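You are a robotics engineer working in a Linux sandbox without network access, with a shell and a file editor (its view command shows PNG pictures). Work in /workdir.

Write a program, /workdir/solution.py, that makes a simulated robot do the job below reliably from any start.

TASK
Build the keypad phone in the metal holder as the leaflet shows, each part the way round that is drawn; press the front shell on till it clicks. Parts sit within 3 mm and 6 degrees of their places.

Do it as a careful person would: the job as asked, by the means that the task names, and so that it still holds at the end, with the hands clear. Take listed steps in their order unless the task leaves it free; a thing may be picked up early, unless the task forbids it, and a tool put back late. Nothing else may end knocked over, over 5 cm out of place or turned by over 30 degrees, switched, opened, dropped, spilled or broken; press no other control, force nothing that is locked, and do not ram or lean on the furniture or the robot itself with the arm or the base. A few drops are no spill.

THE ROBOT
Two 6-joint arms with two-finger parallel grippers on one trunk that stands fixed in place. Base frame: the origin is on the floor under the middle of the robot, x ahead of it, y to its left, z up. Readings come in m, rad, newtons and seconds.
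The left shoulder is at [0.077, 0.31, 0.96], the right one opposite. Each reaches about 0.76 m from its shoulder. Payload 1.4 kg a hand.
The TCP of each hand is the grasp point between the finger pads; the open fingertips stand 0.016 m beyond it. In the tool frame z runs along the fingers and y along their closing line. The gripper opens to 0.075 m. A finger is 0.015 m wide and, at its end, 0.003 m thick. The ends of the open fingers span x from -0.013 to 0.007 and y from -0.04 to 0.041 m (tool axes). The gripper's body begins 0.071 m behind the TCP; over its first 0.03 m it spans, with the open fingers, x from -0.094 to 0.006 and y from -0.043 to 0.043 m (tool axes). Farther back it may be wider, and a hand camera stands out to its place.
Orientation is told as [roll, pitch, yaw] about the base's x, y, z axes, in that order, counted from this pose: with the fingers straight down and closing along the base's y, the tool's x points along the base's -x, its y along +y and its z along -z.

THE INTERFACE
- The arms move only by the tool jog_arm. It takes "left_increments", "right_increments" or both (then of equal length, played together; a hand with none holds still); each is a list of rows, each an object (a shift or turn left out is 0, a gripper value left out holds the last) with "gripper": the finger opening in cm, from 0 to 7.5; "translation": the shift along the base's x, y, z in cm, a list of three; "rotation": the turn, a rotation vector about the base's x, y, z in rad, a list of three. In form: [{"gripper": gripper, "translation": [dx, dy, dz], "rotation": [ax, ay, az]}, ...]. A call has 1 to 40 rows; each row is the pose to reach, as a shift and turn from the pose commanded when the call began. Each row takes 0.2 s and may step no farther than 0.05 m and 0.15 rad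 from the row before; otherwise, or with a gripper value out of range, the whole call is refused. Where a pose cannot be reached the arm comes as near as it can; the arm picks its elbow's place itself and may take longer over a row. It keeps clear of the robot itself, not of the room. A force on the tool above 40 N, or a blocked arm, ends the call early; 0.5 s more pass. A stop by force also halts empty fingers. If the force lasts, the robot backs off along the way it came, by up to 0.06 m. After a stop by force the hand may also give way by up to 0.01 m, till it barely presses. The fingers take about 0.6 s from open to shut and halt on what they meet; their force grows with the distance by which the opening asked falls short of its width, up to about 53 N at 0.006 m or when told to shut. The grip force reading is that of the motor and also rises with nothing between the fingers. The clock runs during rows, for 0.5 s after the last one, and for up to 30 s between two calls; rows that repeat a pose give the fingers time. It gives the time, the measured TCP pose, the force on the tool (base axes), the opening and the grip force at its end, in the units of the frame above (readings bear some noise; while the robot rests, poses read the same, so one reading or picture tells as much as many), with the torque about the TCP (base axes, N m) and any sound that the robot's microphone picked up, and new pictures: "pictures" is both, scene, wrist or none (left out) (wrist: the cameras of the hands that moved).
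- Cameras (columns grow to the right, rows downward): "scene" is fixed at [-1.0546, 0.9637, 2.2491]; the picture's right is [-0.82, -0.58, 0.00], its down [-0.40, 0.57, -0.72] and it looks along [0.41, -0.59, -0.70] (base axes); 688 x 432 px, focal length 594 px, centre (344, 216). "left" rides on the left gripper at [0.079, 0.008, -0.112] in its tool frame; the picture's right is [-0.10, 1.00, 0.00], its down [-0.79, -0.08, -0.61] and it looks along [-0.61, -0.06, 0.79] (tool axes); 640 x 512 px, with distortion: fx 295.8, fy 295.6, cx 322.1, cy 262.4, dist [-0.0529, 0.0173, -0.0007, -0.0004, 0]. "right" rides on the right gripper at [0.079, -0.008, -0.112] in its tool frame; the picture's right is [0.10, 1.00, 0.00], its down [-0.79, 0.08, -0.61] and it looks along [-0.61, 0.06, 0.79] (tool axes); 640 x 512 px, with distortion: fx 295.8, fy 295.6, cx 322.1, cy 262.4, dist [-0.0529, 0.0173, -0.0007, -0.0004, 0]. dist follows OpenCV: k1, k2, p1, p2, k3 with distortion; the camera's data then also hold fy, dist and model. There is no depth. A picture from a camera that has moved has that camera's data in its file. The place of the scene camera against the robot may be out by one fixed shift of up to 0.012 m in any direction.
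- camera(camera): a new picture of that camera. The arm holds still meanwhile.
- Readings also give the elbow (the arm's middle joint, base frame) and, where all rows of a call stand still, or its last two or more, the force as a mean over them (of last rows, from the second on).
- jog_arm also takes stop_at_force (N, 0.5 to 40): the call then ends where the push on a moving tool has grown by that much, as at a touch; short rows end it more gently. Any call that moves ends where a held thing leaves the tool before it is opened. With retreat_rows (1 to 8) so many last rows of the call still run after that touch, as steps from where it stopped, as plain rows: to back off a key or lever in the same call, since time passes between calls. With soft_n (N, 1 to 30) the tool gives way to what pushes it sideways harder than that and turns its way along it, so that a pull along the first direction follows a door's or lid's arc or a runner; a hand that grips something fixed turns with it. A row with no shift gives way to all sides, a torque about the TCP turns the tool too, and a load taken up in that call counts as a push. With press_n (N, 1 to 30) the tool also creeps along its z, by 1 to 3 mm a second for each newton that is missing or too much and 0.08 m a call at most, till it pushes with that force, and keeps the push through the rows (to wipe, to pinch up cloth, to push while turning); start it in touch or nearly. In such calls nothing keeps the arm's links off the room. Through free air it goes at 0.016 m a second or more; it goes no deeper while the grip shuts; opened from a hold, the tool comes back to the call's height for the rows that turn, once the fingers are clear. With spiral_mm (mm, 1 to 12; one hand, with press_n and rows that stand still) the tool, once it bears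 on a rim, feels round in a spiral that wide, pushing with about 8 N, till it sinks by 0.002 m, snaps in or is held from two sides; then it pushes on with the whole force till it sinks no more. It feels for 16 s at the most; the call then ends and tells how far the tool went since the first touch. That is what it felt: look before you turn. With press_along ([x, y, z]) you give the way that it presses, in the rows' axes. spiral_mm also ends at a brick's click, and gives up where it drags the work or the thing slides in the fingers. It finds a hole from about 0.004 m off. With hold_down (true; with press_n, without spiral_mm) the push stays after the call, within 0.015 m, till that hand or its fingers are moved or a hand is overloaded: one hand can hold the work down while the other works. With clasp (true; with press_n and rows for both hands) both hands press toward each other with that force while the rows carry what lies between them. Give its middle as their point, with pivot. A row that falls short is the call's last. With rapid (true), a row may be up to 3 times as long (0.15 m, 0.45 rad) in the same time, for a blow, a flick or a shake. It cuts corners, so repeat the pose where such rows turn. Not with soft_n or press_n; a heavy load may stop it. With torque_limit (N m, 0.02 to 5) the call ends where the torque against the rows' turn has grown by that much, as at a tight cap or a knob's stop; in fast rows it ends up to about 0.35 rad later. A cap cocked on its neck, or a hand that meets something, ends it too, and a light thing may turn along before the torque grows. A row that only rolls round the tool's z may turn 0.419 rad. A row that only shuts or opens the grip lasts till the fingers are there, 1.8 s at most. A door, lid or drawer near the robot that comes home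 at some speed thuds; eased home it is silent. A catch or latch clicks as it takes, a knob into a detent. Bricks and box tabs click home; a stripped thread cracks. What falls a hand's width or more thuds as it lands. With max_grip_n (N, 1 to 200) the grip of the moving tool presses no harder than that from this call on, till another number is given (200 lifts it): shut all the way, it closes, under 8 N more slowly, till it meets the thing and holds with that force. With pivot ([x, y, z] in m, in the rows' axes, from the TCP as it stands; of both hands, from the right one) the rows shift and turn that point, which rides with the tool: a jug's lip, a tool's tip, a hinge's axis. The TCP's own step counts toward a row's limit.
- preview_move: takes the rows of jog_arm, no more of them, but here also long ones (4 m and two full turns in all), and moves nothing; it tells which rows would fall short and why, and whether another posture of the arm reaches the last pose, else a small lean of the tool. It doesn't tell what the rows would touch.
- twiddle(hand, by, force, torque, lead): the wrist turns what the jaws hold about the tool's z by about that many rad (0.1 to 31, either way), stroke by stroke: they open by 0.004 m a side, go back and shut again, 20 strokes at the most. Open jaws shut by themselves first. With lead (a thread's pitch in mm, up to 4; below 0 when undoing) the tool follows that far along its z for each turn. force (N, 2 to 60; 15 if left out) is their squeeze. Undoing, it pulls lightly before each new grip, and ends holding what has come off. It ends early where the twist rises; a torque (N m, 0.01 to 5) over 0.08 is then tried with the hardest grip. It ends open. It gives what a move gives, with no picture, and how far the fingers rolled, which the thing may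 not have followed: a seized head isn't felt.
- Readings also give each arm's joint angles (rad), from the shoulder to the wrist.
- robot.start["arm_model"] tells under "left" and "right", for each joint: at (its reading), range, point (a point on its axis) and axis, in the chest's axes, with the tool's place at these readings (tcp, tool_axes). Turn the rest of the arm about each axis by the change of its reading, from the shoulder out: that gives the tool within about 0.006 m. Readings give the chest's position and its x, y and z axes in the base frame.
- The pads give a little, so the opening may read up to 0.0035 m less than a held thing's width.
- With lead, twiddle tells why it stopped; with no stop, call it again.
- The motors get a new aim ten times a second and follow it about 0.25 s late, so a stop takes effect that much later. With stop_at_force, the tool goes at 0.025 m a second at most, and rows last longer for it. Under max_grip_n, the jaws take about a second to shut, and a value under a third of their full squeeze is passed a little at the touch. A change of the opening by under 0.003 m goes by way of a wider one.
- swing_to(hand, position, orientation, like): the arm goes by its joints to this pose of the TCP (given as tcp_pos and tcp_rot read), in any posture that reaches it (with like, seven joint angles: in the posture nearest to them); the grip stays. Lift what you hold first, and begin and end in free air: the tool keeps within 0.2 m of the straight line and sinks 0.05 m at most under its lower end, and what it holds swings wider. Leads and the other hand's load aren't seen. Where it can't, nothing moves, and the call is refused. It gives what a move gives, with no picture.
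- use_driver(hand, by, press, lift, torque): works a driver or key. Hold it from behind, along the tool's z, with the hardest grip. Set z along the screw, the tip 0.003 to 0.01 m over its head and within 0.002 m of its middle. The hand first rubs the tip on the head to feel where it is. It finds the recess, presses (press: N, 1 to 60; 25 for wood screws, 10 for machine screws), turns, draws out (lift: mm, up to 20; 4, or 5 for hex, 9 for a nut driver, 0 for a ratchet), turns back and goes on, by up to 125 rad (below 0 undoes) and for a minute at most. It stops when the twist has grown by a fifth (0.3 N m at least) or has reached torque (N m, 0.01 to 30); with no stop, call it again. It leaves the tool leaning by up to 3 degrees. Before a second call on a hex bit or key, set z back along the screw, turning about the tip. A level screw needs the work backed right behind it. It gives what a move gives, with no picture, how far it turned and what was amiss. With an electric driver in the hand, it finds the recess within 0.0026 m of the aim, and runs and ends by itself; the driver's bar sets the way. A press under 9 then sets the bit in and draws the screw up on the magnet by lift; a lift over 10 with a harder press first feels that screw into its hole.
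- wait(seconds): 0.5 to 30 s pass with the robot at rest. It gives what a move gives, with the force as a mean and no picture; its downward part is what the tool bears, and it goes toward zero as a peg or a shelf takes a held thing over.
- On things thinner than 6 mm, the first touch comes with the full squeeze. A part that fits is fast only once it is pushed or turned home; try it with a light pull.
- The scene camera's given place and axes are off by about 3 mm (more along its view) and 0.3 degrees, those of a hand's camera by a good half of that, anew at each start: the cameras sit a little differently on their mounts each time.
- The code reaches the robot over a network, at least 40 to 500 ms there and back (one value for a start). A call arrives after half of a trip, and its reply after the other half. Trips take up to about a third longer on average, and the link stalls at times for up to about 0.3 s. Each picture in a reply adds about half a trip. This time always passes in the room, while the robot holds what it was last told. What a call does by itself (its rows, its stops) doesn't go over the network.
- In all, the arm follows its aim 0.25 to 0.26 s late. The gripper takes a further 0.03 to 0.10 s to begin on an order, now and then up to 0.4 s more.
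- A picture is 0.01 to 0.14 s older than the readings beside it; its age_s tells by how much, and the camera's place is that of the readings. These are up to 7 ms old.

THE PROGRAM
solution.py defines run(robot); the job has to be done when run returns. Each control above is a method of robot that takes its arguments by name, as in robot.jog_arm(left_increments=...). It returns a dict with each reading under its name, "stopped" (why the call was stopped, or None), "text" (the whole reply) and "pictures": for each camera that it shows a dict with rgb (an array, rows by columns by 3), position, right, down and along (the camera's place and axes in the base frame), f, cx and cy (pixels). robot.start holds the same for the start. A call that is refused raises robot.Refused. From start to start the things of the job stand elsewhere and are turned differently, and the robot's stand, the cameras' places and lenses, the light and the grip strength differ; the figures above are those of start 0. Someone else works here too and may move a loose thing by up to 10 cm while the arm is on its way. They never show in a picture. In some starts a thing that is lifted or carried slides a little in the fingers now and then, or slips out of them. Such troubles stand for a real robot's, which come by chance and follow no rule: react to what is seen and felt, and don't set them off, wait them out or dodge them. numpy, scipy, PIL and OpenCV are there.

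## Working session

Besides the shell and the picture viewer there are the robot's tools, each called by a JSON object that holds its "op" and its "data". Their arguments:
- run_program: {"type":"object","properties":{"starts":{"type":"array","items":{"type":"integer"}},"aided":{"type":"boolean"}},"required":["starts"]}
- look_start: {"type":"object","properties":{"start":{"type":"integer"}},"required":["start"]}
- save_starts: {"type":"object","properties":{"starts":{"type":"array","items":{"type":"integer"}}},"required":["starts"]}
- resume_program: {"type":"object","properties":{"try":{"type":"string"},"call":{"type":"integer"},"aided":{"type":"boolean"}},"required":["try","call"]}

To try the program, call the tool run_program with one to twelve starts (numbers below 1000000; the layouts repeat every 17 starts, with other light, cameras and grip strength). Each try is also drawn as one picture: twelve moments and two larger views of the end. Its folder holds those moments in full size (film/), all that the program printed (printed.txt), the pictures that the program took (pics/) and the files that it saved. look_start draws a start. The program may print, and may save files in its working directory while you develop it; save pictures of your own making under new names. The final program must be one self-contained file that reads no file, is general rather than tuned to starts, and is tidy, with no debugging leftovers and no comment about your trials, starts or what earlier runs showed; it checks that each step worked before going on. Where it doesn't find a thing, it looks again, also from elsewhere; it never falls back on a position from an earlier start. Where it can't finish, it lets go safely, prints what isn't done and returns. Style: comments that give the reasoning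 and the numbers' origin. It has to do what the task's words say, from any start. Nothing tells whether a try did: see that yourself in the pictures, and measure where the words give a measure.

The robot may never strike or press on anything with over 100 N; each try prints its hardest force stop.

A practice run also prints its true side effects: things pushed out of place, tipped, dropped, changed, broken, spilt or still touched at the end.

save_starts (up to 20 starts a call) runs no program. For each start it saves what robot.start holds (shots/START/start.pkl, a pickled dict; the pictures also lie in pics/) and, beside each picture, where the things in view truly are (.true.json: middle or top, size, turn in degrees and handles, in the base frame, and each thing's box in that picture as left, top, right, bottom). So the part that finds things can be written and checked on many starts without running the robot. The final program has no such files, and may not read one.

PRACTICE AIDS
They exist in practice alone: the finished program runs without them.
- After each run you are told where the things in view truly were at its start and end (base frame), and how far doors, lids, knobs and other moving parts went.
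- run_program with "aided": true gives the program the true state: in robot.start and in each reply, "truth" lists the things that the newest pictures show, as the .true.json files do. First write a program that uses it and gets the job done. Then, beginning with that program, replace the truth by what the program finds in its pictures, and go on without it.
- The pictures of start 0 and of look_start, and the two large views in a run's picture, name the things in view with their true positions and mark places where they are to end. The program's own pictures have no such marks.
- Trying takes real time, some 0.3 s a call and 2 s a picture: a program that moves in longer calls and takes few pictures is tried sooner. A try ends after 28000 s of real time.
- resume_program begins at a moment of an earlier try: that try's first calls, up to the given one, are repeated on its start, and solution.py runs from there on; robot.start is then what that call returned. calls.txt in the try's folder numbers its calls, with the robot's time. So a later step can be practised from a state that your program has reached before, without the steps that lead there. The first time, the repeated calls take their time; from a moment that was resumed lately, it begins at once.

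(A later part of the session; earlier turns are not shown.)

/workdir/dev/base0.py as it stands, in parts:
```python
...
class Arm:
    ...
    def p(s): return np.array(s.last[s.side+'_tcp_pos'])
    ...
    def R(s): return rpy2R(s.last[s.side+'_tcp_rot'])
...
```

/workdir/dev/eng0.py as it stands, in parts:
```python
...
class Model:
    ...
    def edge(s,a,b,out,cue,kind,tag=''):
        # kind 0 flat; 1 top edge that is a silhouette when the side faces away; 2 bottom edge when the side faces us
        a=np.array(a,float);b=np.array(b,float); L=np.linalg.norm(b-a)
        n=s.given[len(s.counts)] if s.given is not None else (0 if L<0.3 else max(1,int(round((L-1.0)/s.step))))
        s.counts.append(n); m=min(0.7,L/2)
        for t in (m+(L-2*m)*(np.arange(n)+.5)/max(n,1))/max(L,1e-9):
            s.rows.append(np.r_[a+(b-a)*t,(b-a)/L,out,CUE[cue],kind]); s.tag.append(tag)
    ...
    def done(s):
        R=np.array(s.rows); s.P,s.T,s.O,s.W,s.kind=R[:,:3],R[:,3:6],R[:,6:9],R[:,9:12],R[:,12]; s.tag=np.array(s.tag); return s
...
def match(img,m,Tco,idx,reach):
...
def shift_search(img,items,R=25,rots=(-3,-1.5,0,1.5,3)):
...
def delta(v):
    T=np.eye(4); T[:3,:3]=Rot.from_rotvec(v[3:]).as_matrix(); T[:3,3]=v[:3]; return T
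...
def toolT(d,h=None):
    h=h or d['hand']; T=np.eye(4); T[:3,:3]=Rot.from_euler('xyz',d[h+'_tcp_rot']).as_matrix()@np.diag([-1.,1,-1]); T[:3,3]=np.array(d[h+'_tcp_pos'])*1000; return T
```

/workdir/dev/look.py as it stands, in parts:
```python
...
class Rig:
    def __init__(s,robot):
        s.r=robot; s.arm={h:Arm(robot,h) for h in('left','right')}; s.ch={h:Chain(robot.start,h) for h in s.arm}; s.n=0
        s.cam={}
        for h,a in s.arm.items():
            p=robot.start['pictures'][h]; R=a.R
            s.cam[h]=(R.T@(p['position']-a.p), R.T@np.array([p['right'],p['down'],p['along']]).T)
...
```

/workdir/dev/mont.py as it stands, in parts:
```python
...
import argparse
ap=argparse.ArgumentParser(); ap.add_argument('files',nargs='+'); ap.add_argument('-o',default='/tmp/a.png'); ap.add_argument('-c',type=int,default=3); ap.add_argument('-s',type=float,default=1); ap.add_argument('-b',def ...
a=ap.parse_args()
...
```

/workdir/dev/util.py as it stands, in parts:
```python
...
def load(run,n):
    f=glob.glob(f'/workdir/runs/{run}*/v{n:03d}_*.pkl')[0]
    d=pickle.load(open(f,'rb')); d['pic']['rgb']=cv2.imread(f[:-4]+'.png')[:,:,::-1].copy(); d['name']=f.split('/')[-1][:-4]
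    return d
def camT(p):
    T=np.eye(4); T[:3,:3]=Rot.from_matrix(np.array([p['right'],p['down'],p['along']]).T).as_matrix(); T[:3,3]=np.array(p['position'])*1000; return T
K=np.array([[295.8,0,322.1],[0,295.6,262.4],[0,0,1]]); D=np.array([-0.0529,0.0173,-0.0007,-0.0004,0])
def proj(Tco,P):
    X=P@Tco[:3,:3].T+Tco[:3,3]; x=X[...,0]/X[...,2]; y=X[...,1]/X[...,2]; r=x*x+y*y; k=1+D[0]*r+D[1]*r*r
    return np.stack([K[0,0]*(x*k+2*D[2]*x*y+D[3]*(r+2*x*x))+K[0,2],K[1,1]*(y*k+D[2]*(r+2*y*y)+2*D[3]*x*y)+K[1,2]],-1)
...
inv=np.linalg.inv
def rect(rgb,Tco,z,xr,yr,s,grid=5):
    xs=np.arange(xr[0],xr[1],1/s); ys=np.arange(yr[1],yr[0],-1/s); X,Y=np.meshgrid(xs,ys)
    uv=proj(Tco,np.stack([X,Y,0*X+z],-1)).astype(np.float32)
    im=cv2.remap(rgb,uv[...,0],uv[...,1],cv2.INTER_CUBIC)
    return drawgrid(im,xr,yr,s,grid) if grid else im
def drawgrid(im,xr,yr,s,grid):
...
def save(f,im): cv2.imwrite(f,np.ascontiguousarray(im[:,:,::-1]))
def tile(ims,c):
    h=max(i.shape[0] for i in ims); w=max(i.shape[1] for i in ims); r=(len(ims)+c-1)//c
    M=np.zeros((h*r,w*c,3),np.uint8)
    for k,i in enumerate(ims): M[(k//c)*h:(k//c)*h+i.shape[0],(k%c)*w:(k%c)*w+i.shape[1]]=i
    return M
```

```bash
cd /workdir; df -h . | tail -1; du -sh runs shots; ls shots/3 shots/3/pics; python - <<'E'
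import json,glob
t=json.load(open(glob.glob('/workdir/shots/3/pics/*scene*.true.json')[0]))
for x in (t if isinstance(t,list) else t.items()): print(x)
E
```

```text
/dev/vda        252G  2.2G   79G   3% /
138M	runs
70M	shots
shots/3:
pics
start.pkl

shots/3/pics:
000_left.json
000_left.png
000_left.true.json
000_right.json
000_right.png
000_right.true.json
000_scene.json
000_scene.png
000_scene.true.json
('time_s', 0.0)
('things', [{'name': 'rear shell', 'centre': [0.346, -0.048, 0.759], 'size': [0.052, 0.122, 0.012], 'yaw': -3.0, 'tilt': 0, 'foot_top_z': [0.753, 0.766], 'box': [484, 123, 505, 143]}, {'name': 'small battery', 'centre': [0.315, 0.24, 0.755], 'size': [0.036, 0.052, 0.007], 'yaw': 90.0, 'tilt': 0, 'foot_top_z': [0.752, 0.759], 'box': [442, 95, 455, 104]}, {'name': 'loudspeaker', 'centre': [0.395, 0.24, 0.755], 'size': [0.024, 0.013, 0.007], 'yaw': 0.0, 'tilt': 0, 'foot_top_z': [0.752, 0.759]}, {'name': 'rear camera', 'centre': [0.45, 0.24, 0.755], 'size': [0.012, 0.012, 0.007], 'yaw': -90.0, 'tilt': 0, 'foot_top_z': [0.752, 0.759]}, {'name': 'vibration motor', 'centre': [0.505, 0.24, 0.755], 'size': [0.012, 0.012, 0.007], 'yaw': -90.0, 'tilt': 0, 'foot_top_z': [0.752, 0.759]}, {'name': 'torch module', 'centre': [0.465, 0.155, 0.755], 'size': [0.016, 0.008, 0.007], 'yaw': 0.0, 'tilt': 0, 'foot_top_z': [0.752, 0.759]}, {'name': 'main board', 'centre': [0.33, -0.087, 0.754], 'size': [0.041, 0.111, 0.003], 'yaw': -92.0, 'tilt': 1, 'foot_top_z': [0.752, 0.756], 'box': [488, 138, 500, 149]}, {'name': 'display module', 'centre': [0.307, -0.181, 0.754], 'size': [0.035, 0.043, 0.005], 'yaw': 88.0, 'tilt': 0, 'foot_top_z': [0.752, 0.757]}, {'name': 'earpiece', 'centre': [0.382, -0.183, 0.754], 'size': [0.014, 0.007, 0.005], 'yaw': -92.0, 'tilt': 0, 'foot_top_z': [0.752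, 0.757]}, {'name': 'keypad', 'centre': [0.462, -0.186, 0.756], 'size': [0.036, 0.046, 0.008], 'yaw': -92.0, 'tilt': 0, 'foot_top_z': [0.752, 0.76], 'box': [533, 138, 547, 148]}, {'name': 'front shell', 'centre': [0.485, -0.095, 0.75], 'size': [0.052, 0.122, 0.013], 'yaw': -92.0, 'tilt': 0, 'foot_top_z': [0.744, 0.757], 'box': [520, 120, 542, 139]}, {'name': 'parts rest', 'centre': [0.405, 0.195, 0.746], 'size': [0.17, 0.27, 0.012], 'yaw': -90.0, 'tilt': 0, 'foot_top_z': [0.74, 0.752], 'box': [437, 80, 503, 122]}, {'name': 'parts rest', 'centre': [0.408, -0.139, 0.746], 'size': [0.17, 0.29, 0.012], 'yaw': -92.0, 'tilt': 0, 'foot_top_z': [0.74, 0.752], 'box': [483, 120, 561, 168]}, {'name': 'mended phone', 'centre': [0.355, -0.31, 0.748], 'size': [0.05, 0.118, 0.017], 'yaw': -86.0, 'tilt': 0, 'foot_top_z': [0.74, 0.757], 'box': [529, 162, 557, 184]}, {'name': 'boxed charger', 'centre': [0.495, -0.31, 0.749], 'size': [0.052, 0.074, 0.019], 'yaw': -95.0, 'tilt': 0, 'foot_top_z': [0.74, 0.759], 'box': [556, 150, 579, 167]}, {'name': 'brown mailer left inner wall', 'centre': [0.355, -0.431, 0.741], 'handles': [[0.355, -0.41, 0.741]], 'moves': 'turns', 'axis': [1.0, 0.0, 0.0], 'pivot': [0.355, -0.459, 0.741], 'now': -0.0, 'shut_open': [90.0, 0.0], 'box': [552, 184, 579, 203]}])
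```

```bash
cd /workdir; cat > dev/layouts.py <<'E'
from util import *
import json
ims=[]
for s in range(17):
    th={}
    for f in glob.glob(f'/workdir/shots/{s}/pics/*.true.json'):
        for t in json.load(open(f))['things']:
            th[(t['name'],tuple(t['centre']))]=t
    im=np.full((330,600,3),255,np.uint8)
    P=lambda x,y:(int(300-y*500),int(330-(x-0.12)*500))
    for x in (.2,.3,.4,.5,.6,.7): cv2.line(im,P(x,.6),P(x,-.6),(225,225,225)); cv2.putText(im,str(x),P(x,.6),0,.35,(0,0,0))
    for y in (-.5,-.3,0,.3,.5): cv2.line(im,P(0,y),P(1,y),(225,225,225))
    for (n,_),t in th.items():
        c=t['centre']
        col={'rear shell':(255,0,0),'front shell':(200,0,200),'main board':(0,160,0),'parts rest':(130,130,130)}.get(n,(0,0,255) if n in('small battery','loudspeaker','rear camera','vibration motor','torch module','display module','earpiece','keypad') else (160,110,0))
        if 'size' in t and 'yaw' in t:
            a=np.radians(t['yaw']); R=np.array([[np.cos(a),-np.sin(a)],[np.sin(a),np.cos(a)]])
            Q=np.array([[-1,-1],[1,-1],[1,1],[-1,1]])*np.array(t['size'][:2])/2@R.T+c[:2]
            cv2.polylines(im,[np.array([P(*q) for q in Q])],True,col,1,cv2.LINE_AA)
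            if 'shell' in n: cv2.circle(im,P(*(R@[0,.05]+c[:2])),3,col,-1)
        else: cv2.circle(im,P(*c[:2]),3,col,-1)
        if n=='rear shell': cv2.putText(im,f"{s} rear z{t['foot_top_z']} tilt {t['tilt']}",(50,14),0,.45,(0,0,0))
        if n=='front shell': cv2.putText(im,f"front z{t['foot_top_z']} tilt {t['tilt']}",(330,14),0,.45,(0,0,0))
    cv2.rectangle(im,(0,0),(599,329),(0,0,0)); ims.append(im)
save('/tmp/l1.png',tile(ims[:9],3)); save('/tmp/l2.png',tile(ims[9:],3))
E
python dev/layouts.py
```

```text
(no output)
```

View /tmp/l1.png

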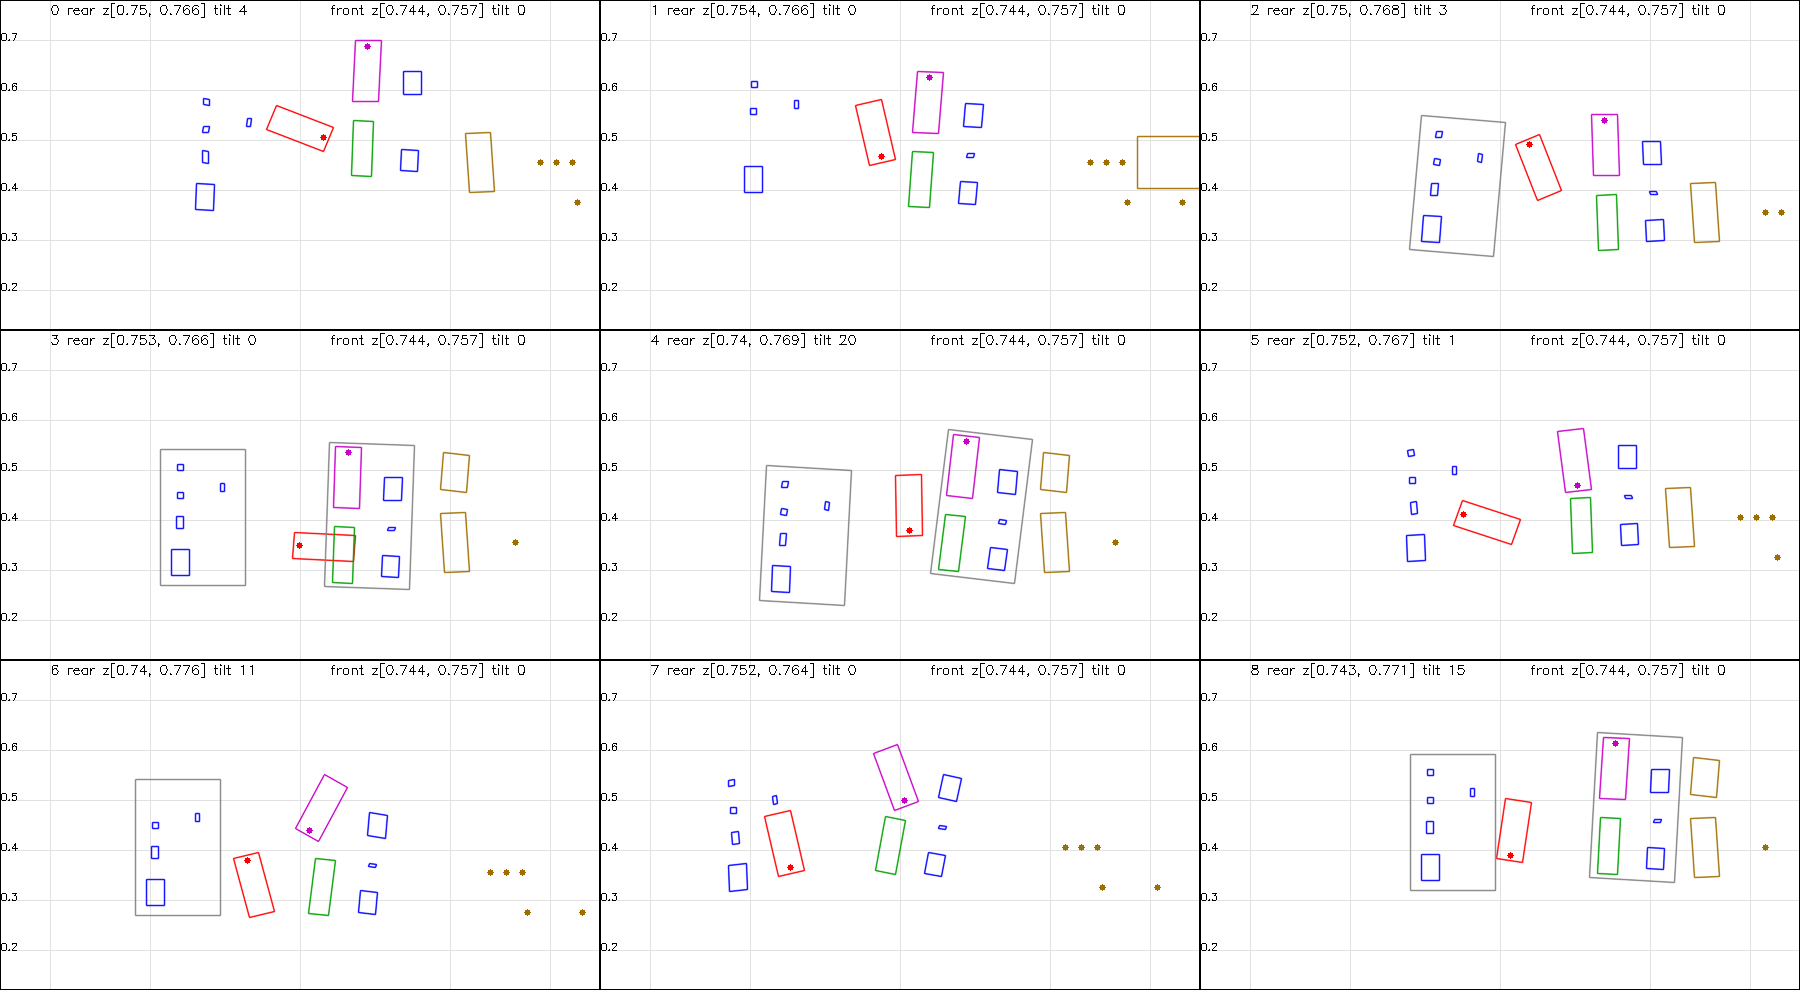

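View /tmp/l2.png

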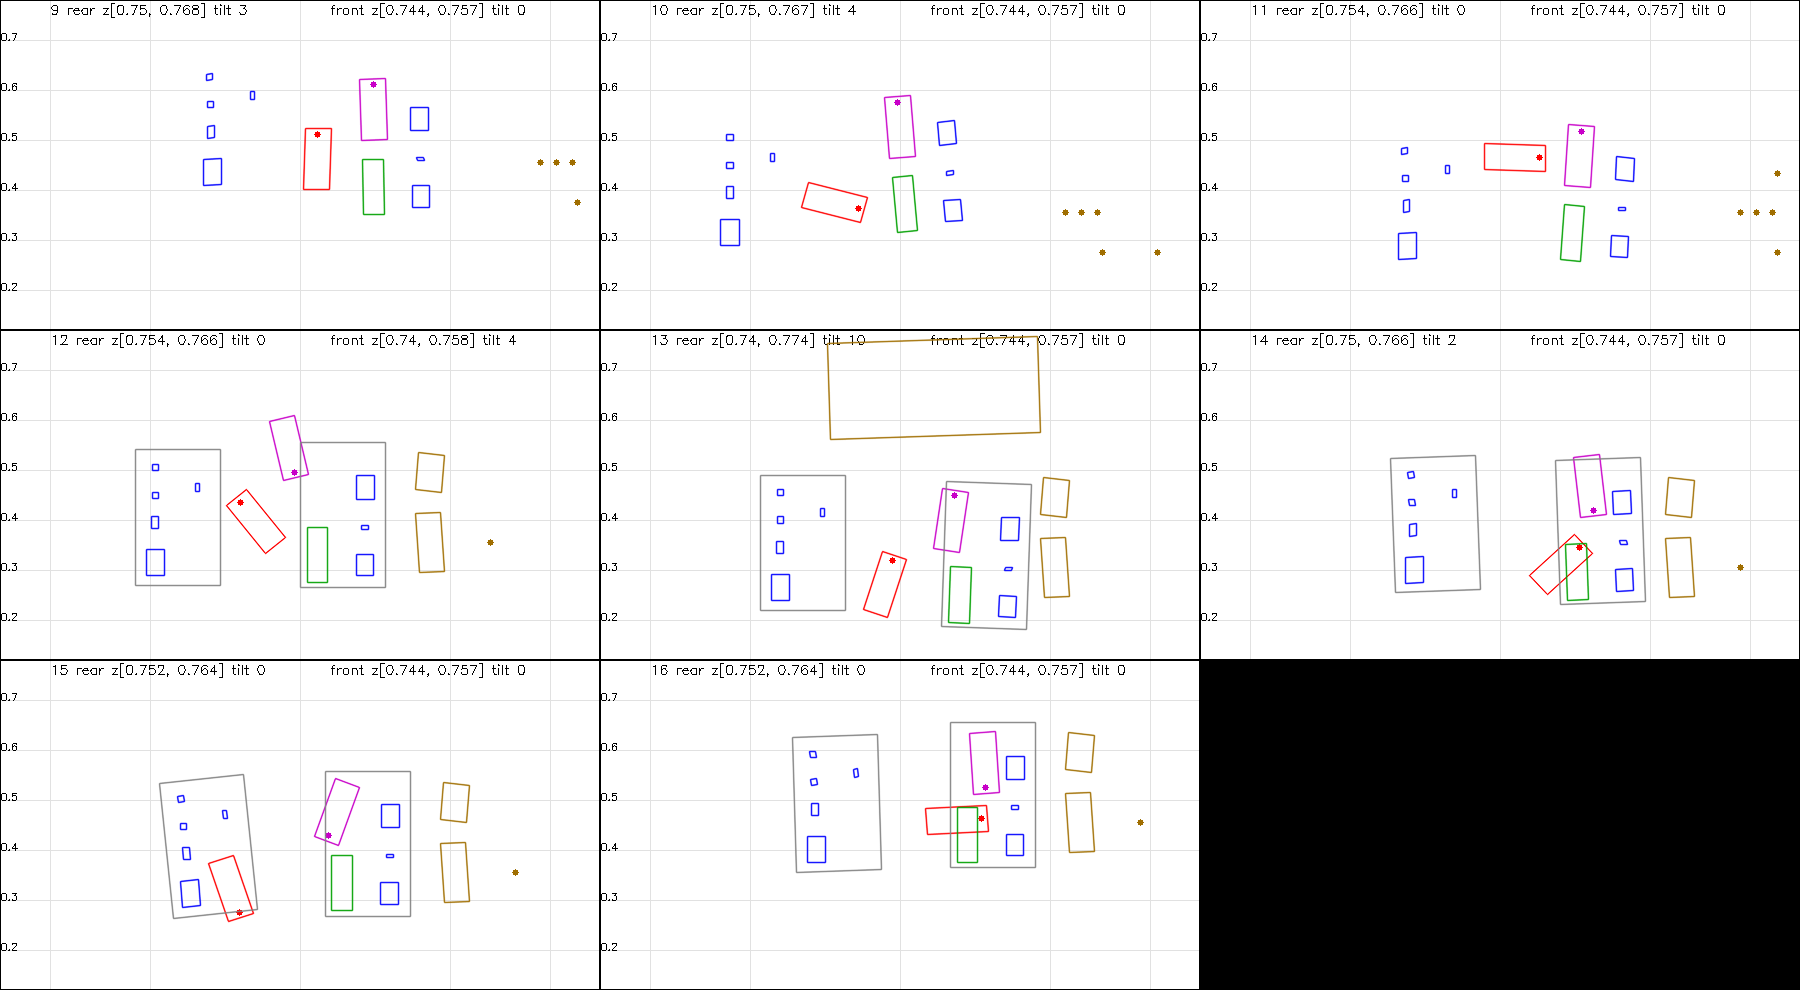

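```bash
cd /workdir; python - <<'E'
import sys; sys.path.insert(0,'dev')
from util import *
import json
ims=[]
for s in (0,4,8,13,15,16):
    st=pickle.load(open(f'shots/{s}/start.pkl','rb')); p=st['pictures']['scene']
    xs=np.arange(0.95,0.05,-0.002); ys=np.arange(0.75,-0.75,-0.002); Y,X=np.meshgrid(ys,xs)
    d=np.stack([X,Y,0*X+0.745],-1)-p['position']; z=d@p['along']
    im=cv2.remap(p['rgb'],(p['cx']+p['f']*(d@p['right'])/z).astype(np.float32),(p['cy']+p['f']*(d@p['down'])/z).astype(np.float32),cv2.INTER_CUBIC)
    for x in (.2,.4,.6,.8): cv2.putText(im,str(x),(0,int((.95-x)*500)+4),0,.4,(255,255,0))
    for y in (-.6,-.3,0,.3,.6): cv2.putText(im,str(y),(int((.75-y)*500)-8,12),0,.4,(255,255,0))
    ims.append(im)
save('/tmp/a.png',tile(ims,2))
E
```

```text
(no output)
```

View /tmp/a.png

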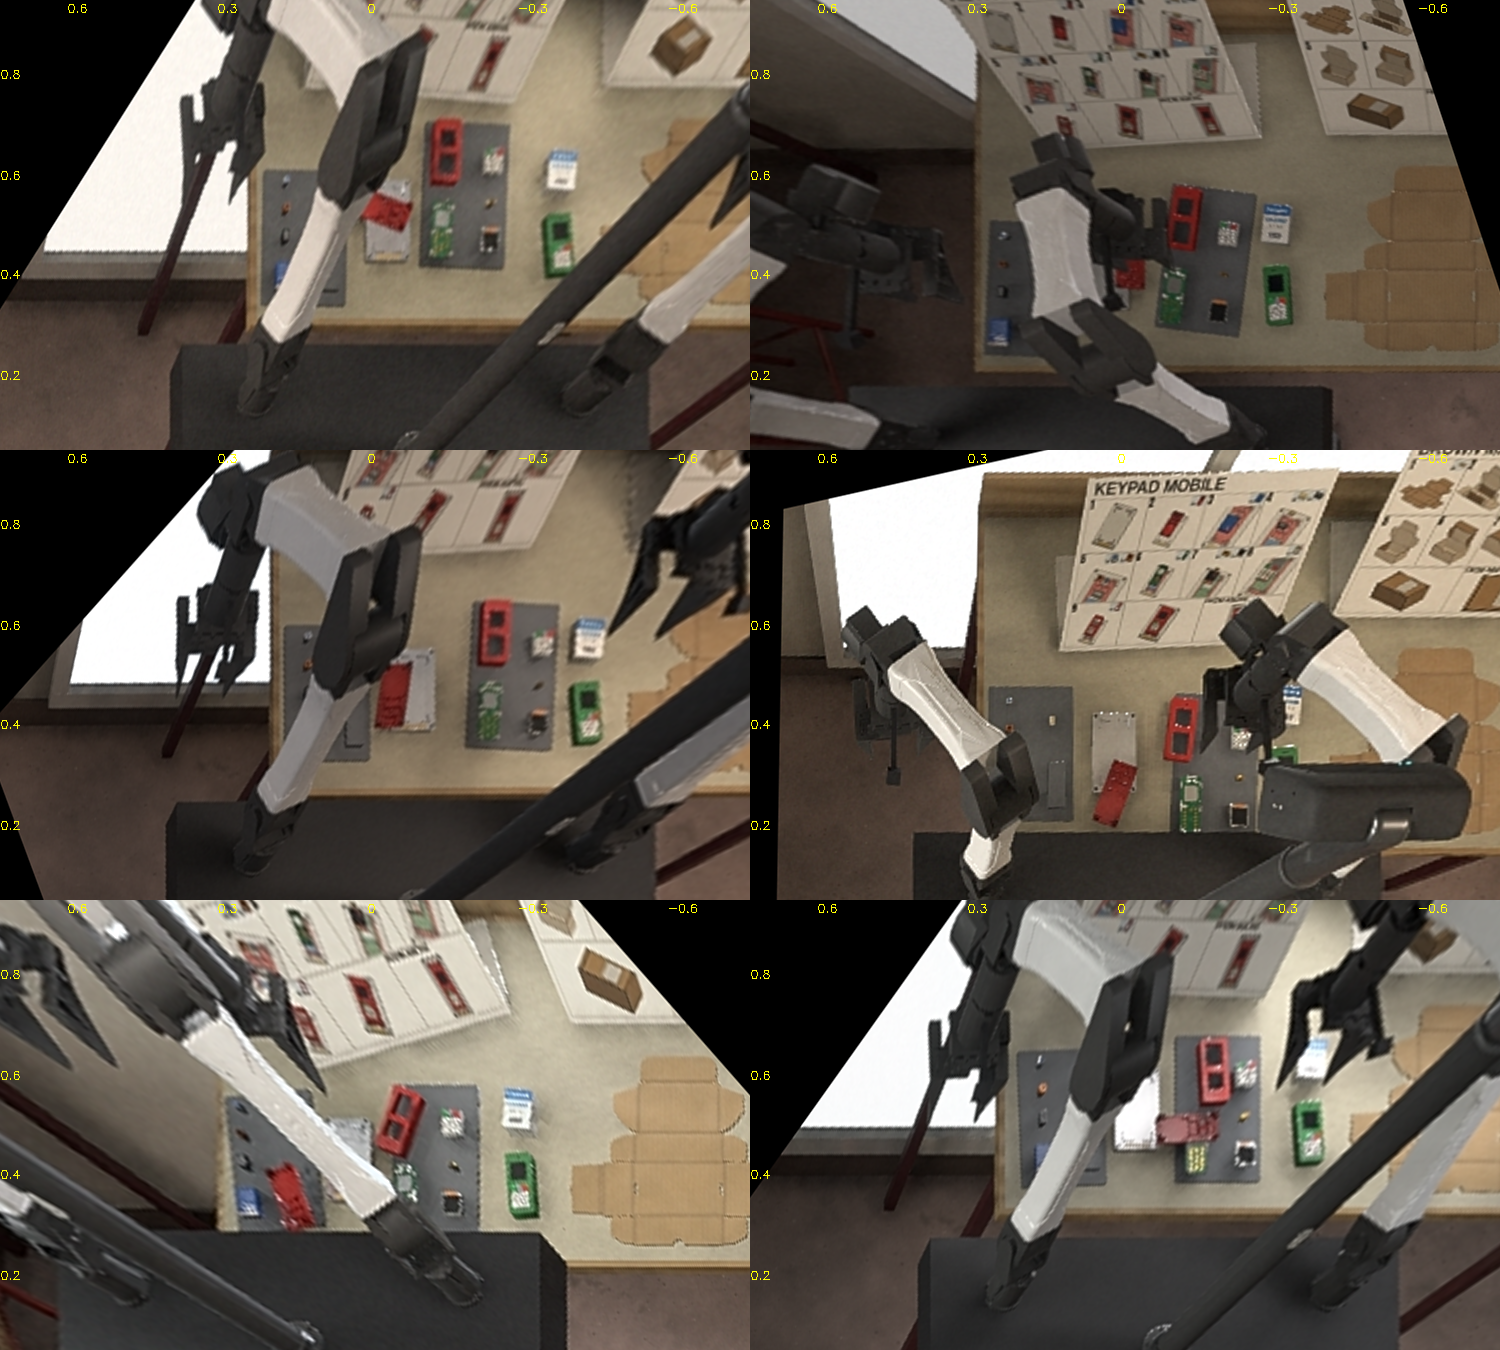

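```bash
cd /workdir; ls runs/006_start15/v*.png | head -14; python - <<'E'
import sys; sys.path.insert(0,'dev')
from eng0 import *
ims=[]
for n in (0,1,3,6,7,9):
    d=load('006',n); h=d['hand']; Tct=inv(camT(d['pic']))@toolT(d); w=d[h+'_grip_width']*1000
    im=(255*(d['pic']['rgb']/255.)**0.6).astype(np.uint8)
    x0,y0,s=190,195,3
    c=cv2.resize(im[y0:y0+150,x0:x0+270],None,fx=s,fy=s,interpolation=cv2.INTER_CUBIC)
    for sg in(-1,1):
        for P in ((7,0,16),(7,3,16),(-4,0,16),(-4-.78*20,0,-4),(7,0,-4),(7,0,-24),(-4-.78*40,0,-24)):
            u=(proj(Tct,np.array([P[0],sg*(w/2+P[1]),P[2]]))-[x0,y0]+.5)*s-.5
            cv2.circle(c,tuple(np.round(u).astype(int)),2,(255,0,0),-1)
    print(n,h,w,inv(Tct)[:3,3]); ims.append(c)
save('/tmp/a.png',tile([ims[i] for i in (0,3,1,4,2,5)],2))
E
```

```text
runs/006_start15/v000_left_open75.png
runs/006_start15/v001_right_open75.png
runs/006_start15/v002_left_open60.png
runs/006_start15/v003_right_open60.png
runs/006_start15/v004_left_open45.png
runs/006_start15/v005_right_open45.png
runs/006_start15/v006_left_open30.png
runs/006_start15/v007_right_open30.png
runs/006_start15/v008_left_open15.png
runs/006_start15/v009_right_open15.png
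runs/006_start15/v010_left_open0.png
runs/006_start15/v011_right_open0.png
runs/006_start15/v012_left_finger.png
runs/006_start15/v013_left_finger.png
0 left 75.0 [  78.92    7.69 -112.7 ]
1 right 75.0 [  78.68   -6.71 -112.3 ]
3 right 60.0 [  78.68   -6.71 -112.3 ]
6 left 30.099999999999998 [  78.92    7.59 -112.7 ]
7 right 30.099999999999998 [  78.68   -6.71 -112.3 ]
9 right 15.0 [  78.68   -6.71 -112.3 ]
```

View /tmp/a.png

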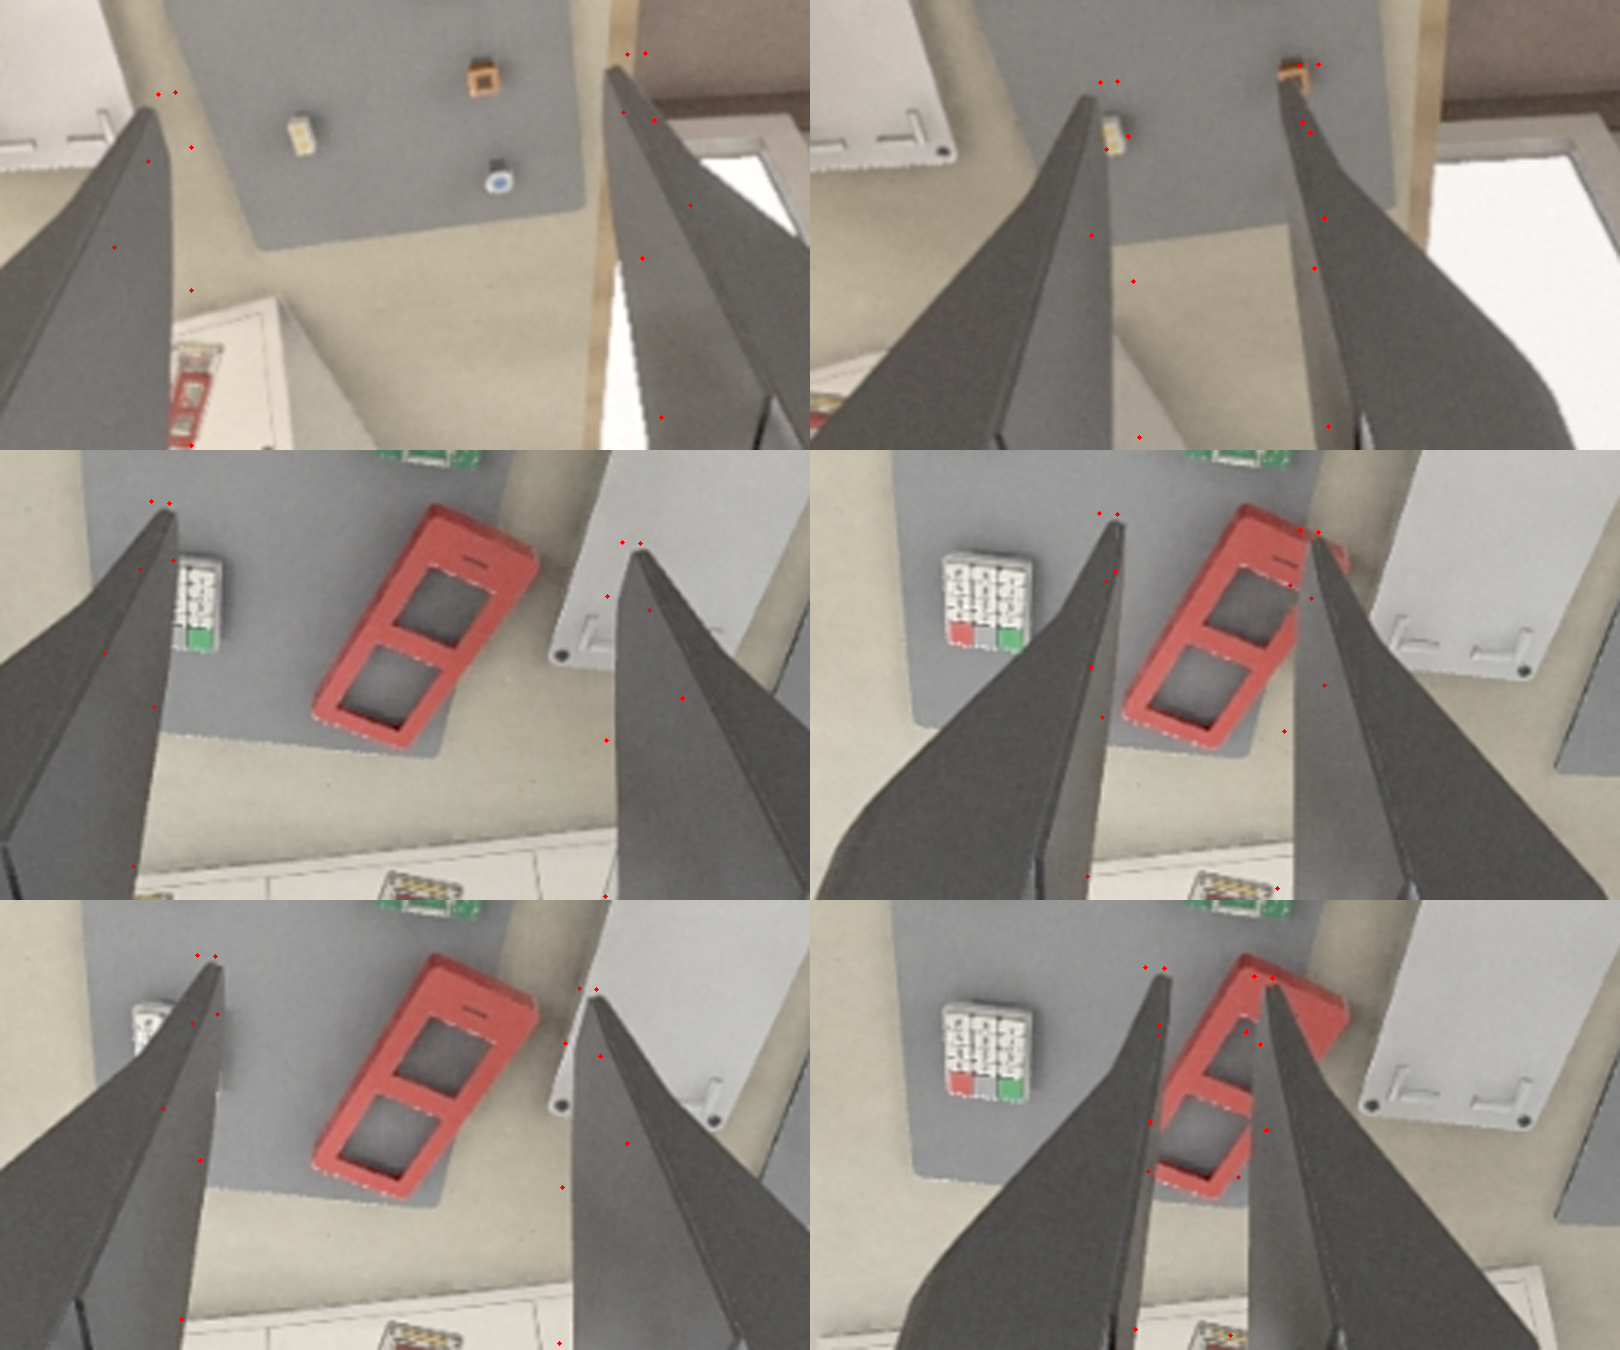

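```bash
cd /workdir; cat > dev/fitfinger.py <<'E'
from eng0 import *
import eng0
V=[]
for n in range(12):
    d=load('006',n); h=d['hand']; V.append(dict(key=('r',h),T=inv(toolT(d))@camT(d['pic']),w=d[h+'_grip_width']*1000,img=d['pic']['rgb'].astype(np.float32)))
for s in range(17):
    if s==15: continue
    st=pickle.load(open(f'/workdir/shots/{s}/start.pkl','rb'))
    for h in('left','right'):
        V.append(dict(key=(s,h),T=inv(toolT(st,h))@camT(st['pictures'][h]),w=75,img=st['pictures'][h]['rgb'].astype(np.float32)))
par=dict(xa=7,za=16,t0=2.5,xc=7,t1=4.5,zc=-3,xd=7,t2=12,zd=-25,xe=-4,xf=-35,zf=-24,yo=0)
def mk(p,w,counts=None):
    m=Model(counts,step=1.5); g=type('D',(),p)
    for s in(-1,1):
        P=lambda x,y,z:(x,s*(w/2+y)+g.yo,z)
        m.edge(P(g.xa,0,g.za),P(g.xa,g.t0,g.za),(0,0,1),'dark',0,'tip')
        m.edge(P(g.xa,g.t0,g.za),P(g.xc,g.t1,g.zc),(0,s,0),'dark',0,'o1')
        m.edge(P(g.xc,g.t1,g.zc),P(g.xd,g.t2,g.zd),(0,s,0),'dark',0,'o2')
        if w>35:
            m.edge(P(g.xa,0,g.za),P(g.xe,0,g.za),(0,-s,0),'dark',0,'end')
            m.edge(P(g.xe,0,g.za),P(g.xf,0,g.zf),(0,-s,0),'dark',0,'far')
    return m.done()
keys=sorted({v['key'] for v in V},key=str); E={k:np.zeros(6) for k in keys}
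for k in keys:
    v=[v for v in V if v['key']==k][0]; m=mk(par,v['w']); R,sc=shift_search(v['img'],[(m,inv(v['T']),np.arange(len(m.P)))],15,(0,))
    r=Rot.from_matrix(R).as_rotvec(); E[k][:3]=-np.cross(r,[0,0,140])
free=['t0','xc','t1','zc','xd','t2','xe','xf']
for it,reach in enumerate((5,5,4,3,3,2,2,2,2)):
    n=6*len(keys)+len(free); H=np.zeros((n,n)); b=np.zeros(n); st={}
    for v in V:
        m=mk(par,v['w']); ki=keys.index(v['key']); Tct=inv(v['T']@delta(E[v['key']]))
        idx,u,nn,w=match(v['img'],m,Tct,np.arange(len(m.P)),reach); P=m.P[idx]
        f=lambda T,P=P:(proj(T,P)*nn).sum(1); f0=f(Tct); r=(u*nn).sum(1)-f0; J=[];c=[]
        for j in range(6): J.append((f(delta(-1e-4*np.eye(6)[j])@Tct)-f0)/1e-4); c.append(6*ki+j)
        for j,p in enumerate(free):
            q=dict(par); q[p]+=.01; J.append((f(Tct,mk(q,v['w'],m.counts).P[idx])-f0)/.01); c.append(6*len(keys)+j)
        J=np.array(J).T; ww=w/(1+(r/max(.35,reach/4))**2)**1.5/.25; H[np.ix_(c,c)]+=J.T@(J*ww[:,None]); b[c]+=J.T@(ww*r); v['r']=r; v['N']=len(m.P); v['u']=u
        for t in set(m.tag[idx]): st.setdefault(t,[]).extend(r[m.tag[idx]==t])
    for ki,k in enumerate(keys):
        s=1/np.array([2,2,2,.003,.003,.003])**2; i=6*ki+np.arange(6); H[i,i]+=s; b[i]-=s*E[k]
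    i=np.arange(6*len(keys),n); H[i,i]+=.3; x=np.linalg.solve(H,b); C=inv(H)
    for ki,k in enumerate(keys): E[k]+=x[6*ki:6*ki+6]
    for j,p in enumerate(free): par[p]+=x[6*len(keys)+j]
print({k:round(float(v),2) for k,v in par.items()},np.sqrt(np.diag(C))[-len(free):])
for t,r in st.items(): print(t,len(r),np.median(r).round(2),np.median(np.abs(r)).round(2))
good=[]
for v in V:
    ki=keys.index(v['key']); e=v['T'][:3,:3]@E[v['key']][:3]; q=(np.abs(v['r'])<.5).sum()/v['N']; print(v['key'],v['w'],round(q,2),e,E[v['key']][3:]*57.3,v['T'][:3,3]+e)
    if q>.5: good.append(e)
print(np.mean(good,0),np.std(good,0))
E
python dev/fitfinger.py
```

```text
{'xa': 7.0, 'za': 16.0, 't0': 2.68, 'xc': 7.6, 't1': 7.12, 'zc': -11.66, 'xd': 8.13, 't2': 12.05, 'zd': -25.0, 'xe': -6.01, 'xf': -33.82, 'zf': -24.0, 'yo': 0.0} [0.03 0.11 0.07 0.21 0.18 0.21 0.1  0.1 ]
o2 736 0.0 0.09
far 2138 -0.01 0.26
end 516 0.01 0.11
tip 83 -0.09 0.2
o1 1516 -0.01 0.08
('r', 'left') 75.0 0.78 [1.24 3.06 0.79] [0.14 0.23 0.28] [  80.16   10.76 -111.92]
('r', 'right') 75.0 0.93 [-0.12 -1.78  1.23] [0.16 0.13 0.12] [  78.56   -8.49 -111.07]
('r', 'left') 60.0 0.88 [1.24 3.06 0.79] [0.14 0.23 0.28] [  80.16   10.66 -111.92]
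('r', 'right') 60.0 0.9 [-0.12 -1.78  1.23] [0.16 0.13 0.12] [  78.56   -8.49 -111.07]
('r', 'left') 45.0 0.68 [1.24 3.06 0.79] [0.14 0.23 0.28] [  80.16   10.76 -111.92]
('r', 'right') 45.0 0.76 [-0.12 -1.78  1.23] [0.16 0.13 0.12] [  78.56   -8.49 -111.07]
('r', 'left') 30.099999999999998 0.88 [1.24 3.06 0.79] [0.14 0.23 0.28] [  80.16   10.66 -111.92]
('r', 'right') 30.099999999999998 0.95 [-0.12 -1.78  1.23] [0.16 0.13 0.12] [  78.56   -8.49 -111.07]
('r', 'left') 15.0 0.79 [1.24 3.06 0.79] [0.14 0.23 0.28] [  80.16   10.66 -111.92]
('r', 'right') 15.0 0.8 [-0.12 -1.78  1.23] [0.16 0.13 0.12] [  78.56   -8.49 -111.07]
('r', 'left') 0.0 0.04 [1.24 3.06 0.79] [0.14 0.23 0.28] [  80.16   10.66 -111.92]
('r', 'right') 0.0 0.04 [-0.12 -1.78  1.23] [0.16 0.13 0.12] [  78.56   -8.49 -111.07]
(0, 'left') 75 0.7 [0.25 0.59 2.73] [ 0.06  0.05 -0.04] [  79.5     8.45 -109.9 ]
(0, 'right') 75 0.93 [-0.12 -1.41  1.48] [0.03 0.04 0.04] [  79.05   -7.89 -111.2 ]
(1, 'left') 75 0.51 [1.45 1.07 2.72] [0.01 0.03 0.08] [  80.09    8.51 -109.81]
(1, 'right') 75 0.95 [0.67 2.03 3.44] [ 0.13  0.05 -0.1 ] [  80.6    -5.5  -109.12]
(2, 'left') 75 0.88 [ 1.87 -0.4   2.39] [-0.02  0.01  0.17] [  80.69    7.56 -110.15]
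(2, 'right') 75 0.9 [-0.87  1.19  2.31] [ 0.04  0.04 -0.08] [  78.45   -7.51 -110.41]
(3, 'left') 75 0.79 [-3.44 -0.84  4.98] [-0.01 -0.01 -0.03] [  75.81    7.08 -107.85]
(3, 'right') 75 0.91 [ 3.05 -0.91  2.56] [0.03 0.   0.01] [  81.03   -9.34 -109.75]
(4, 'left') 75 0.96 [-0.74 -0.94  1.97] [-0.05  0.01  0.12] [  78.      6.91 -110.33]
(4, 'right') 75 0.89 [0.86 2.65 1.71] [-0.02  0.09 -0.04] [  79.96   -6.59 -110.86]
(5, 'left') 75 0.14 [-0.92 -2.34 -0.09] [-0.03 -0.03  0.01] [  77.63    5.67 -112.71]
(5, 'right') 75 0.91 [ 0.55  1.13 -0.18] [-0.04  0.1  -0.04] [  79.39   -7.69 -112.71]
(6, 'left') 75 0.81 [-0.14 -0.27 -2.14] [-0.   -0.    0.05] [  79.19    7.81 -113.99]
(6, 'right') 75 0.88 [ 1.9  -0.8  -0.45] [ 0.08 -0.03 -0.08] [  80.9    -9.71 -112.58]
(7, 'left') 75 0.91 [ 0.54 -0.99  1.84] [0.07 0.03 0.29] [  79.83    6.63 -110.62]
(7, 'right') 75 0.88 [ 0.69 -1.24  2.  ] [ 0.17 -0.02 -0.09] [  78.54   -8.91 -110.54]
(8, 'left') 75 0.56 [ 0.42 -0.32  2.8 ] [0.03 0.03 0.08] [  79.43    7.92 -109.71]
(8, 'right') 75 0.93 [ 4.09  0.72 -2.12] [0.12 0.1  0.01] [  82.55   -6.96 -114.35]
(9, 'left') 75 0.49 [-1.02 -0.01  1.33] [-0.01  0.04  0.06] [  78.51    7.67 -111.21]
(9, 'right') 75 0.87 [-0.13 -0.72  4.63] [-0.01  0.01 -0.01] [  78.28   -7.96 -107.9 ]
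(10, 'left') 75 0.88 [1.18 0.36 1.61] [0.05 0.03 0.14] [  79.77    8.19 -110.82]
(10, 'right') 75 0.95 [ 0.25  1.23 -0.01] [-0.06  0.09 -0.04] [  79.83   -7.25 -112.58]
(11, 'left') 75 0.74 [ 2.01 -1.16 -0.46] [ 0.02 -0.01  0.16] [  80.77    7.13 -112.91]
(11, 'right') 75 0.93 [-0.49  2.55  0.66] [ 0.04  0.05 -0.05] [  78.11   -6.42 -112.03]
(12, 'left') 75 0.87 [2.18 0.71 2.73] [-0.03 -0.04  0.05] [  81.02    8.95 -109.73]
(12, 'right') 75 0.91 [0.   0.07 2.7 ] [-0.04 -0.03 -0.17] [  78.53   -8.24 -109.78]
(13, 'left') 75 0.2 [ 5.37  7.15 -4.89] [ 0.1   0.09 -0.11] [  84.53   14.88 -117.41]
(13, 'right') 75 0.93 [ 1.74 -1.39  1.57] [ 0.04  0.   -0.04] [  80.51   -8.5  -111.1 ]
(14, 'left') 75 0.79 [ 2.88 -0.7  -1.06] [0.09 0.05 0.05] [  81.83    7.41 -113.78]
(14, 'right') 75 0.94 [-1.05  1.24  3.48] [-0.07  0.05 -0.08] [  77.83   -7.19 -109.22]
(16, 'left') 75 0.61 [ 1.78  1.65 -0.07] [-0.09  0.1   0.18] [  80.6    9.6 -112.4]
(16, 'right') 75 0.9 [ 0.25 -0.1  -2.85] [ 0.03  0.12 -0.03] [  80.15   -8.45 -115.18]
[0.7  0.29 1.31] [1.3  1.6  1.68]
```

```bash
cd /workdir; python - <<'E'
import sys; sys.path.insert(0,'dev')
from ba import *
views,objs,dims=pickle.load(open('dev/ba2.pkl','rb'))
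print({k:{a:round(float(b),2) for a,b in v.items()} for k,v in dims.items()})
for k,T in objs.items(): print(k,T[:3,3],Rot.from_matrix(T[:3,:3]).as_euler('xyz',degrees=True))
ims=[]
for v in views:
    if 'rear' in v['name']:
        Tco=inv(v['T'])@objs['rear']; print(v['name'],inv(Tco)[:3,3])
        ims.append(rect(v['d']['pic']['rgb'],Tco,4,(-32,32),(-66,66),6,grid=0))
print(len(ims))
def st(i):
    g=i[...,0].astype(float); g=np.clip((g-np.percentile(g,3))/(np.percentile(g,99)-np.percentile(g,3)),0,1); return drawgrid(np.dstack([(255*g**1.3).astype(np.uint8)]*3),(-32,32),(-66,66),6,5)
save('/tmp/a.png',tile([st(i) for i in ims[:10]],5))
E
```

```text
{'holder': {'w': 85.85, 'h': 158.11, 'sx': 37.05, 'sy': 73.12, 'sr': 3.55, 'sz': 0.26, 'yw': 52.06, 'yh': 5.97, 'yy': -73.17, 't': 10.0}, 'rear': {'w': 52.34, 'h': 122.26, 'rim': 3.5}, 'front': {'w': 51.9, 'h': 121.85, 't': 12.76, 'aw': 31.92, 'ah': 34.84, 'ay': 22.14, 'bw': 34.32, 'bh': 44.18, 'by': -29.09, 'sy': 49.43, 'sw': 12.12, 'sh': 1.92}, 'board': {'w': 40.73, 'h': 110.6, 't': 1.24, 'pw': 26.23, 'ph': 30.25, 'py': 21.08, 'dx': 10.9, 'dy': 7.51, 'd0': -9.36, 'dr': 2.22}, 'battery': {'w': 36.16, 'h': 52.41, 't': 6.69, 'sy': 20.79, 'px': 9.06, 'pd': 5.03, 'pw': 3.21, 'ph': 3.47, 'py': 23.6}, 'display': {'w': 34.72, 'h': 43.02, 't': 4.53, 'sw': 31.99, 'sh': 35.52, 'sy': 2.45, 'ow': 22.09, 'oy': -16.75}, 'keypad': {'w': 36.06, 'h': 46.14, 't': 4.19, 'kz': 7.18, 'kw': 9.94, 'kx': 10.93, 'kh': 6.4, 'ky': 7.52, 'k0': -18.01, 'gh': 11.32, 'gy': 14.65}, 'speaker': {'w': 23.49, 'h': 12.5, 't': 6.6, 'a': 18.72, 'b': 8.35}, 'camera': {'w': 11.57, 't': 6.72, 'a': 7.04}, 'motor': {'r': 5.7, 't': 6.58, 'a': 3.48}, 'torch': {'w': 15.75, 'h': 7.96, 't': 6.49, 'x': 4.0, 'a': 4.9, 'b': 4.91}, 'earpiece': {'w': 13.47, 'h': 6.59, 't':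 4.55, 'a': 9.01, 'b': 3.06}, 'matL': {'w': 169.88, 'h': 270.21, 't': 3.78}, 'matR': {'w': 169.91, 'h': 289.81, 't': 3.71}}
holder [405.11  30.01 749.85] [  0.06   0.   -89.96]
rear [323.41 138.3  752.05] [ -0.02  -0.01 108.79]
front [475.75 -74.24 744.02] [ 0.03  0.04 70.37]
board [333.57 -84.23 751.9 ] [ -0.01  -0.   -90.41]
battery [312.76 218.7  752.07] [ 0.   -0.   96.01]
display [ 313.12 -179.13  751.97] [ 0.   -0.   89.54]
keypad [ 468.1  -180.35  751.95] [ -0.     0.   -90.44]
speaker [392.51 227.14 751.92] [0.   0.   6.04]
camera [447.36 232.94 752.02] [ -0.    -0.   -84.06]
motor [502.17 238.7  751.95] [ -0.  -0. -84.]
torch [471.24 149.78 751.99] [0.   0.   5.96]
earpiece [ 387.99 -179.66  752.02] [  0.    -0.   -90.26]
matL [407.08 183.46 739.95] [  0.02  -0.   -83.98]
matR [ 413.17 -134.76  740.04] [  0.01  -0.01 -90.37]
v000_left_rear [  4.24  -7.39 180.1 ]
v001_left_rear [ 76.2  -64.21 116.01]
v002_left_rear [  7.5   -6.69 181.03]
v003_left_rear [100.92  -1.15 115.17]
v004_left_rear [ 10.01  -0.92 183.6 ]
v005_left_rear [ 81.1  64.  114.7]
v006_left_rear [  8.26   7.35 185.03]
v007_left_rear [  9.87 100.98 117.71]
v008_left_rear [  1.54   9.89 187.02]
v009_left_rear [-74.72  68.   118.62]
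v010_left_rearTop [-87.7   58.46 145.85]
v011_left_rearTop [-87.94  58.66 175.74]
v012_left_rearTop [  8.45  27.38 183.07]
v013_left_rearTop [101.43  34.43 113.94]
v014_left_rearTop [ 10.22  38.72 183.8 ]
v015_left_rearTop [ 40.58 128.29 115.83]
v016_left_rearTop [  0.34  45.3  187.68]
v017_left_rearTop [-75.91 102.21 116.17]
18
```

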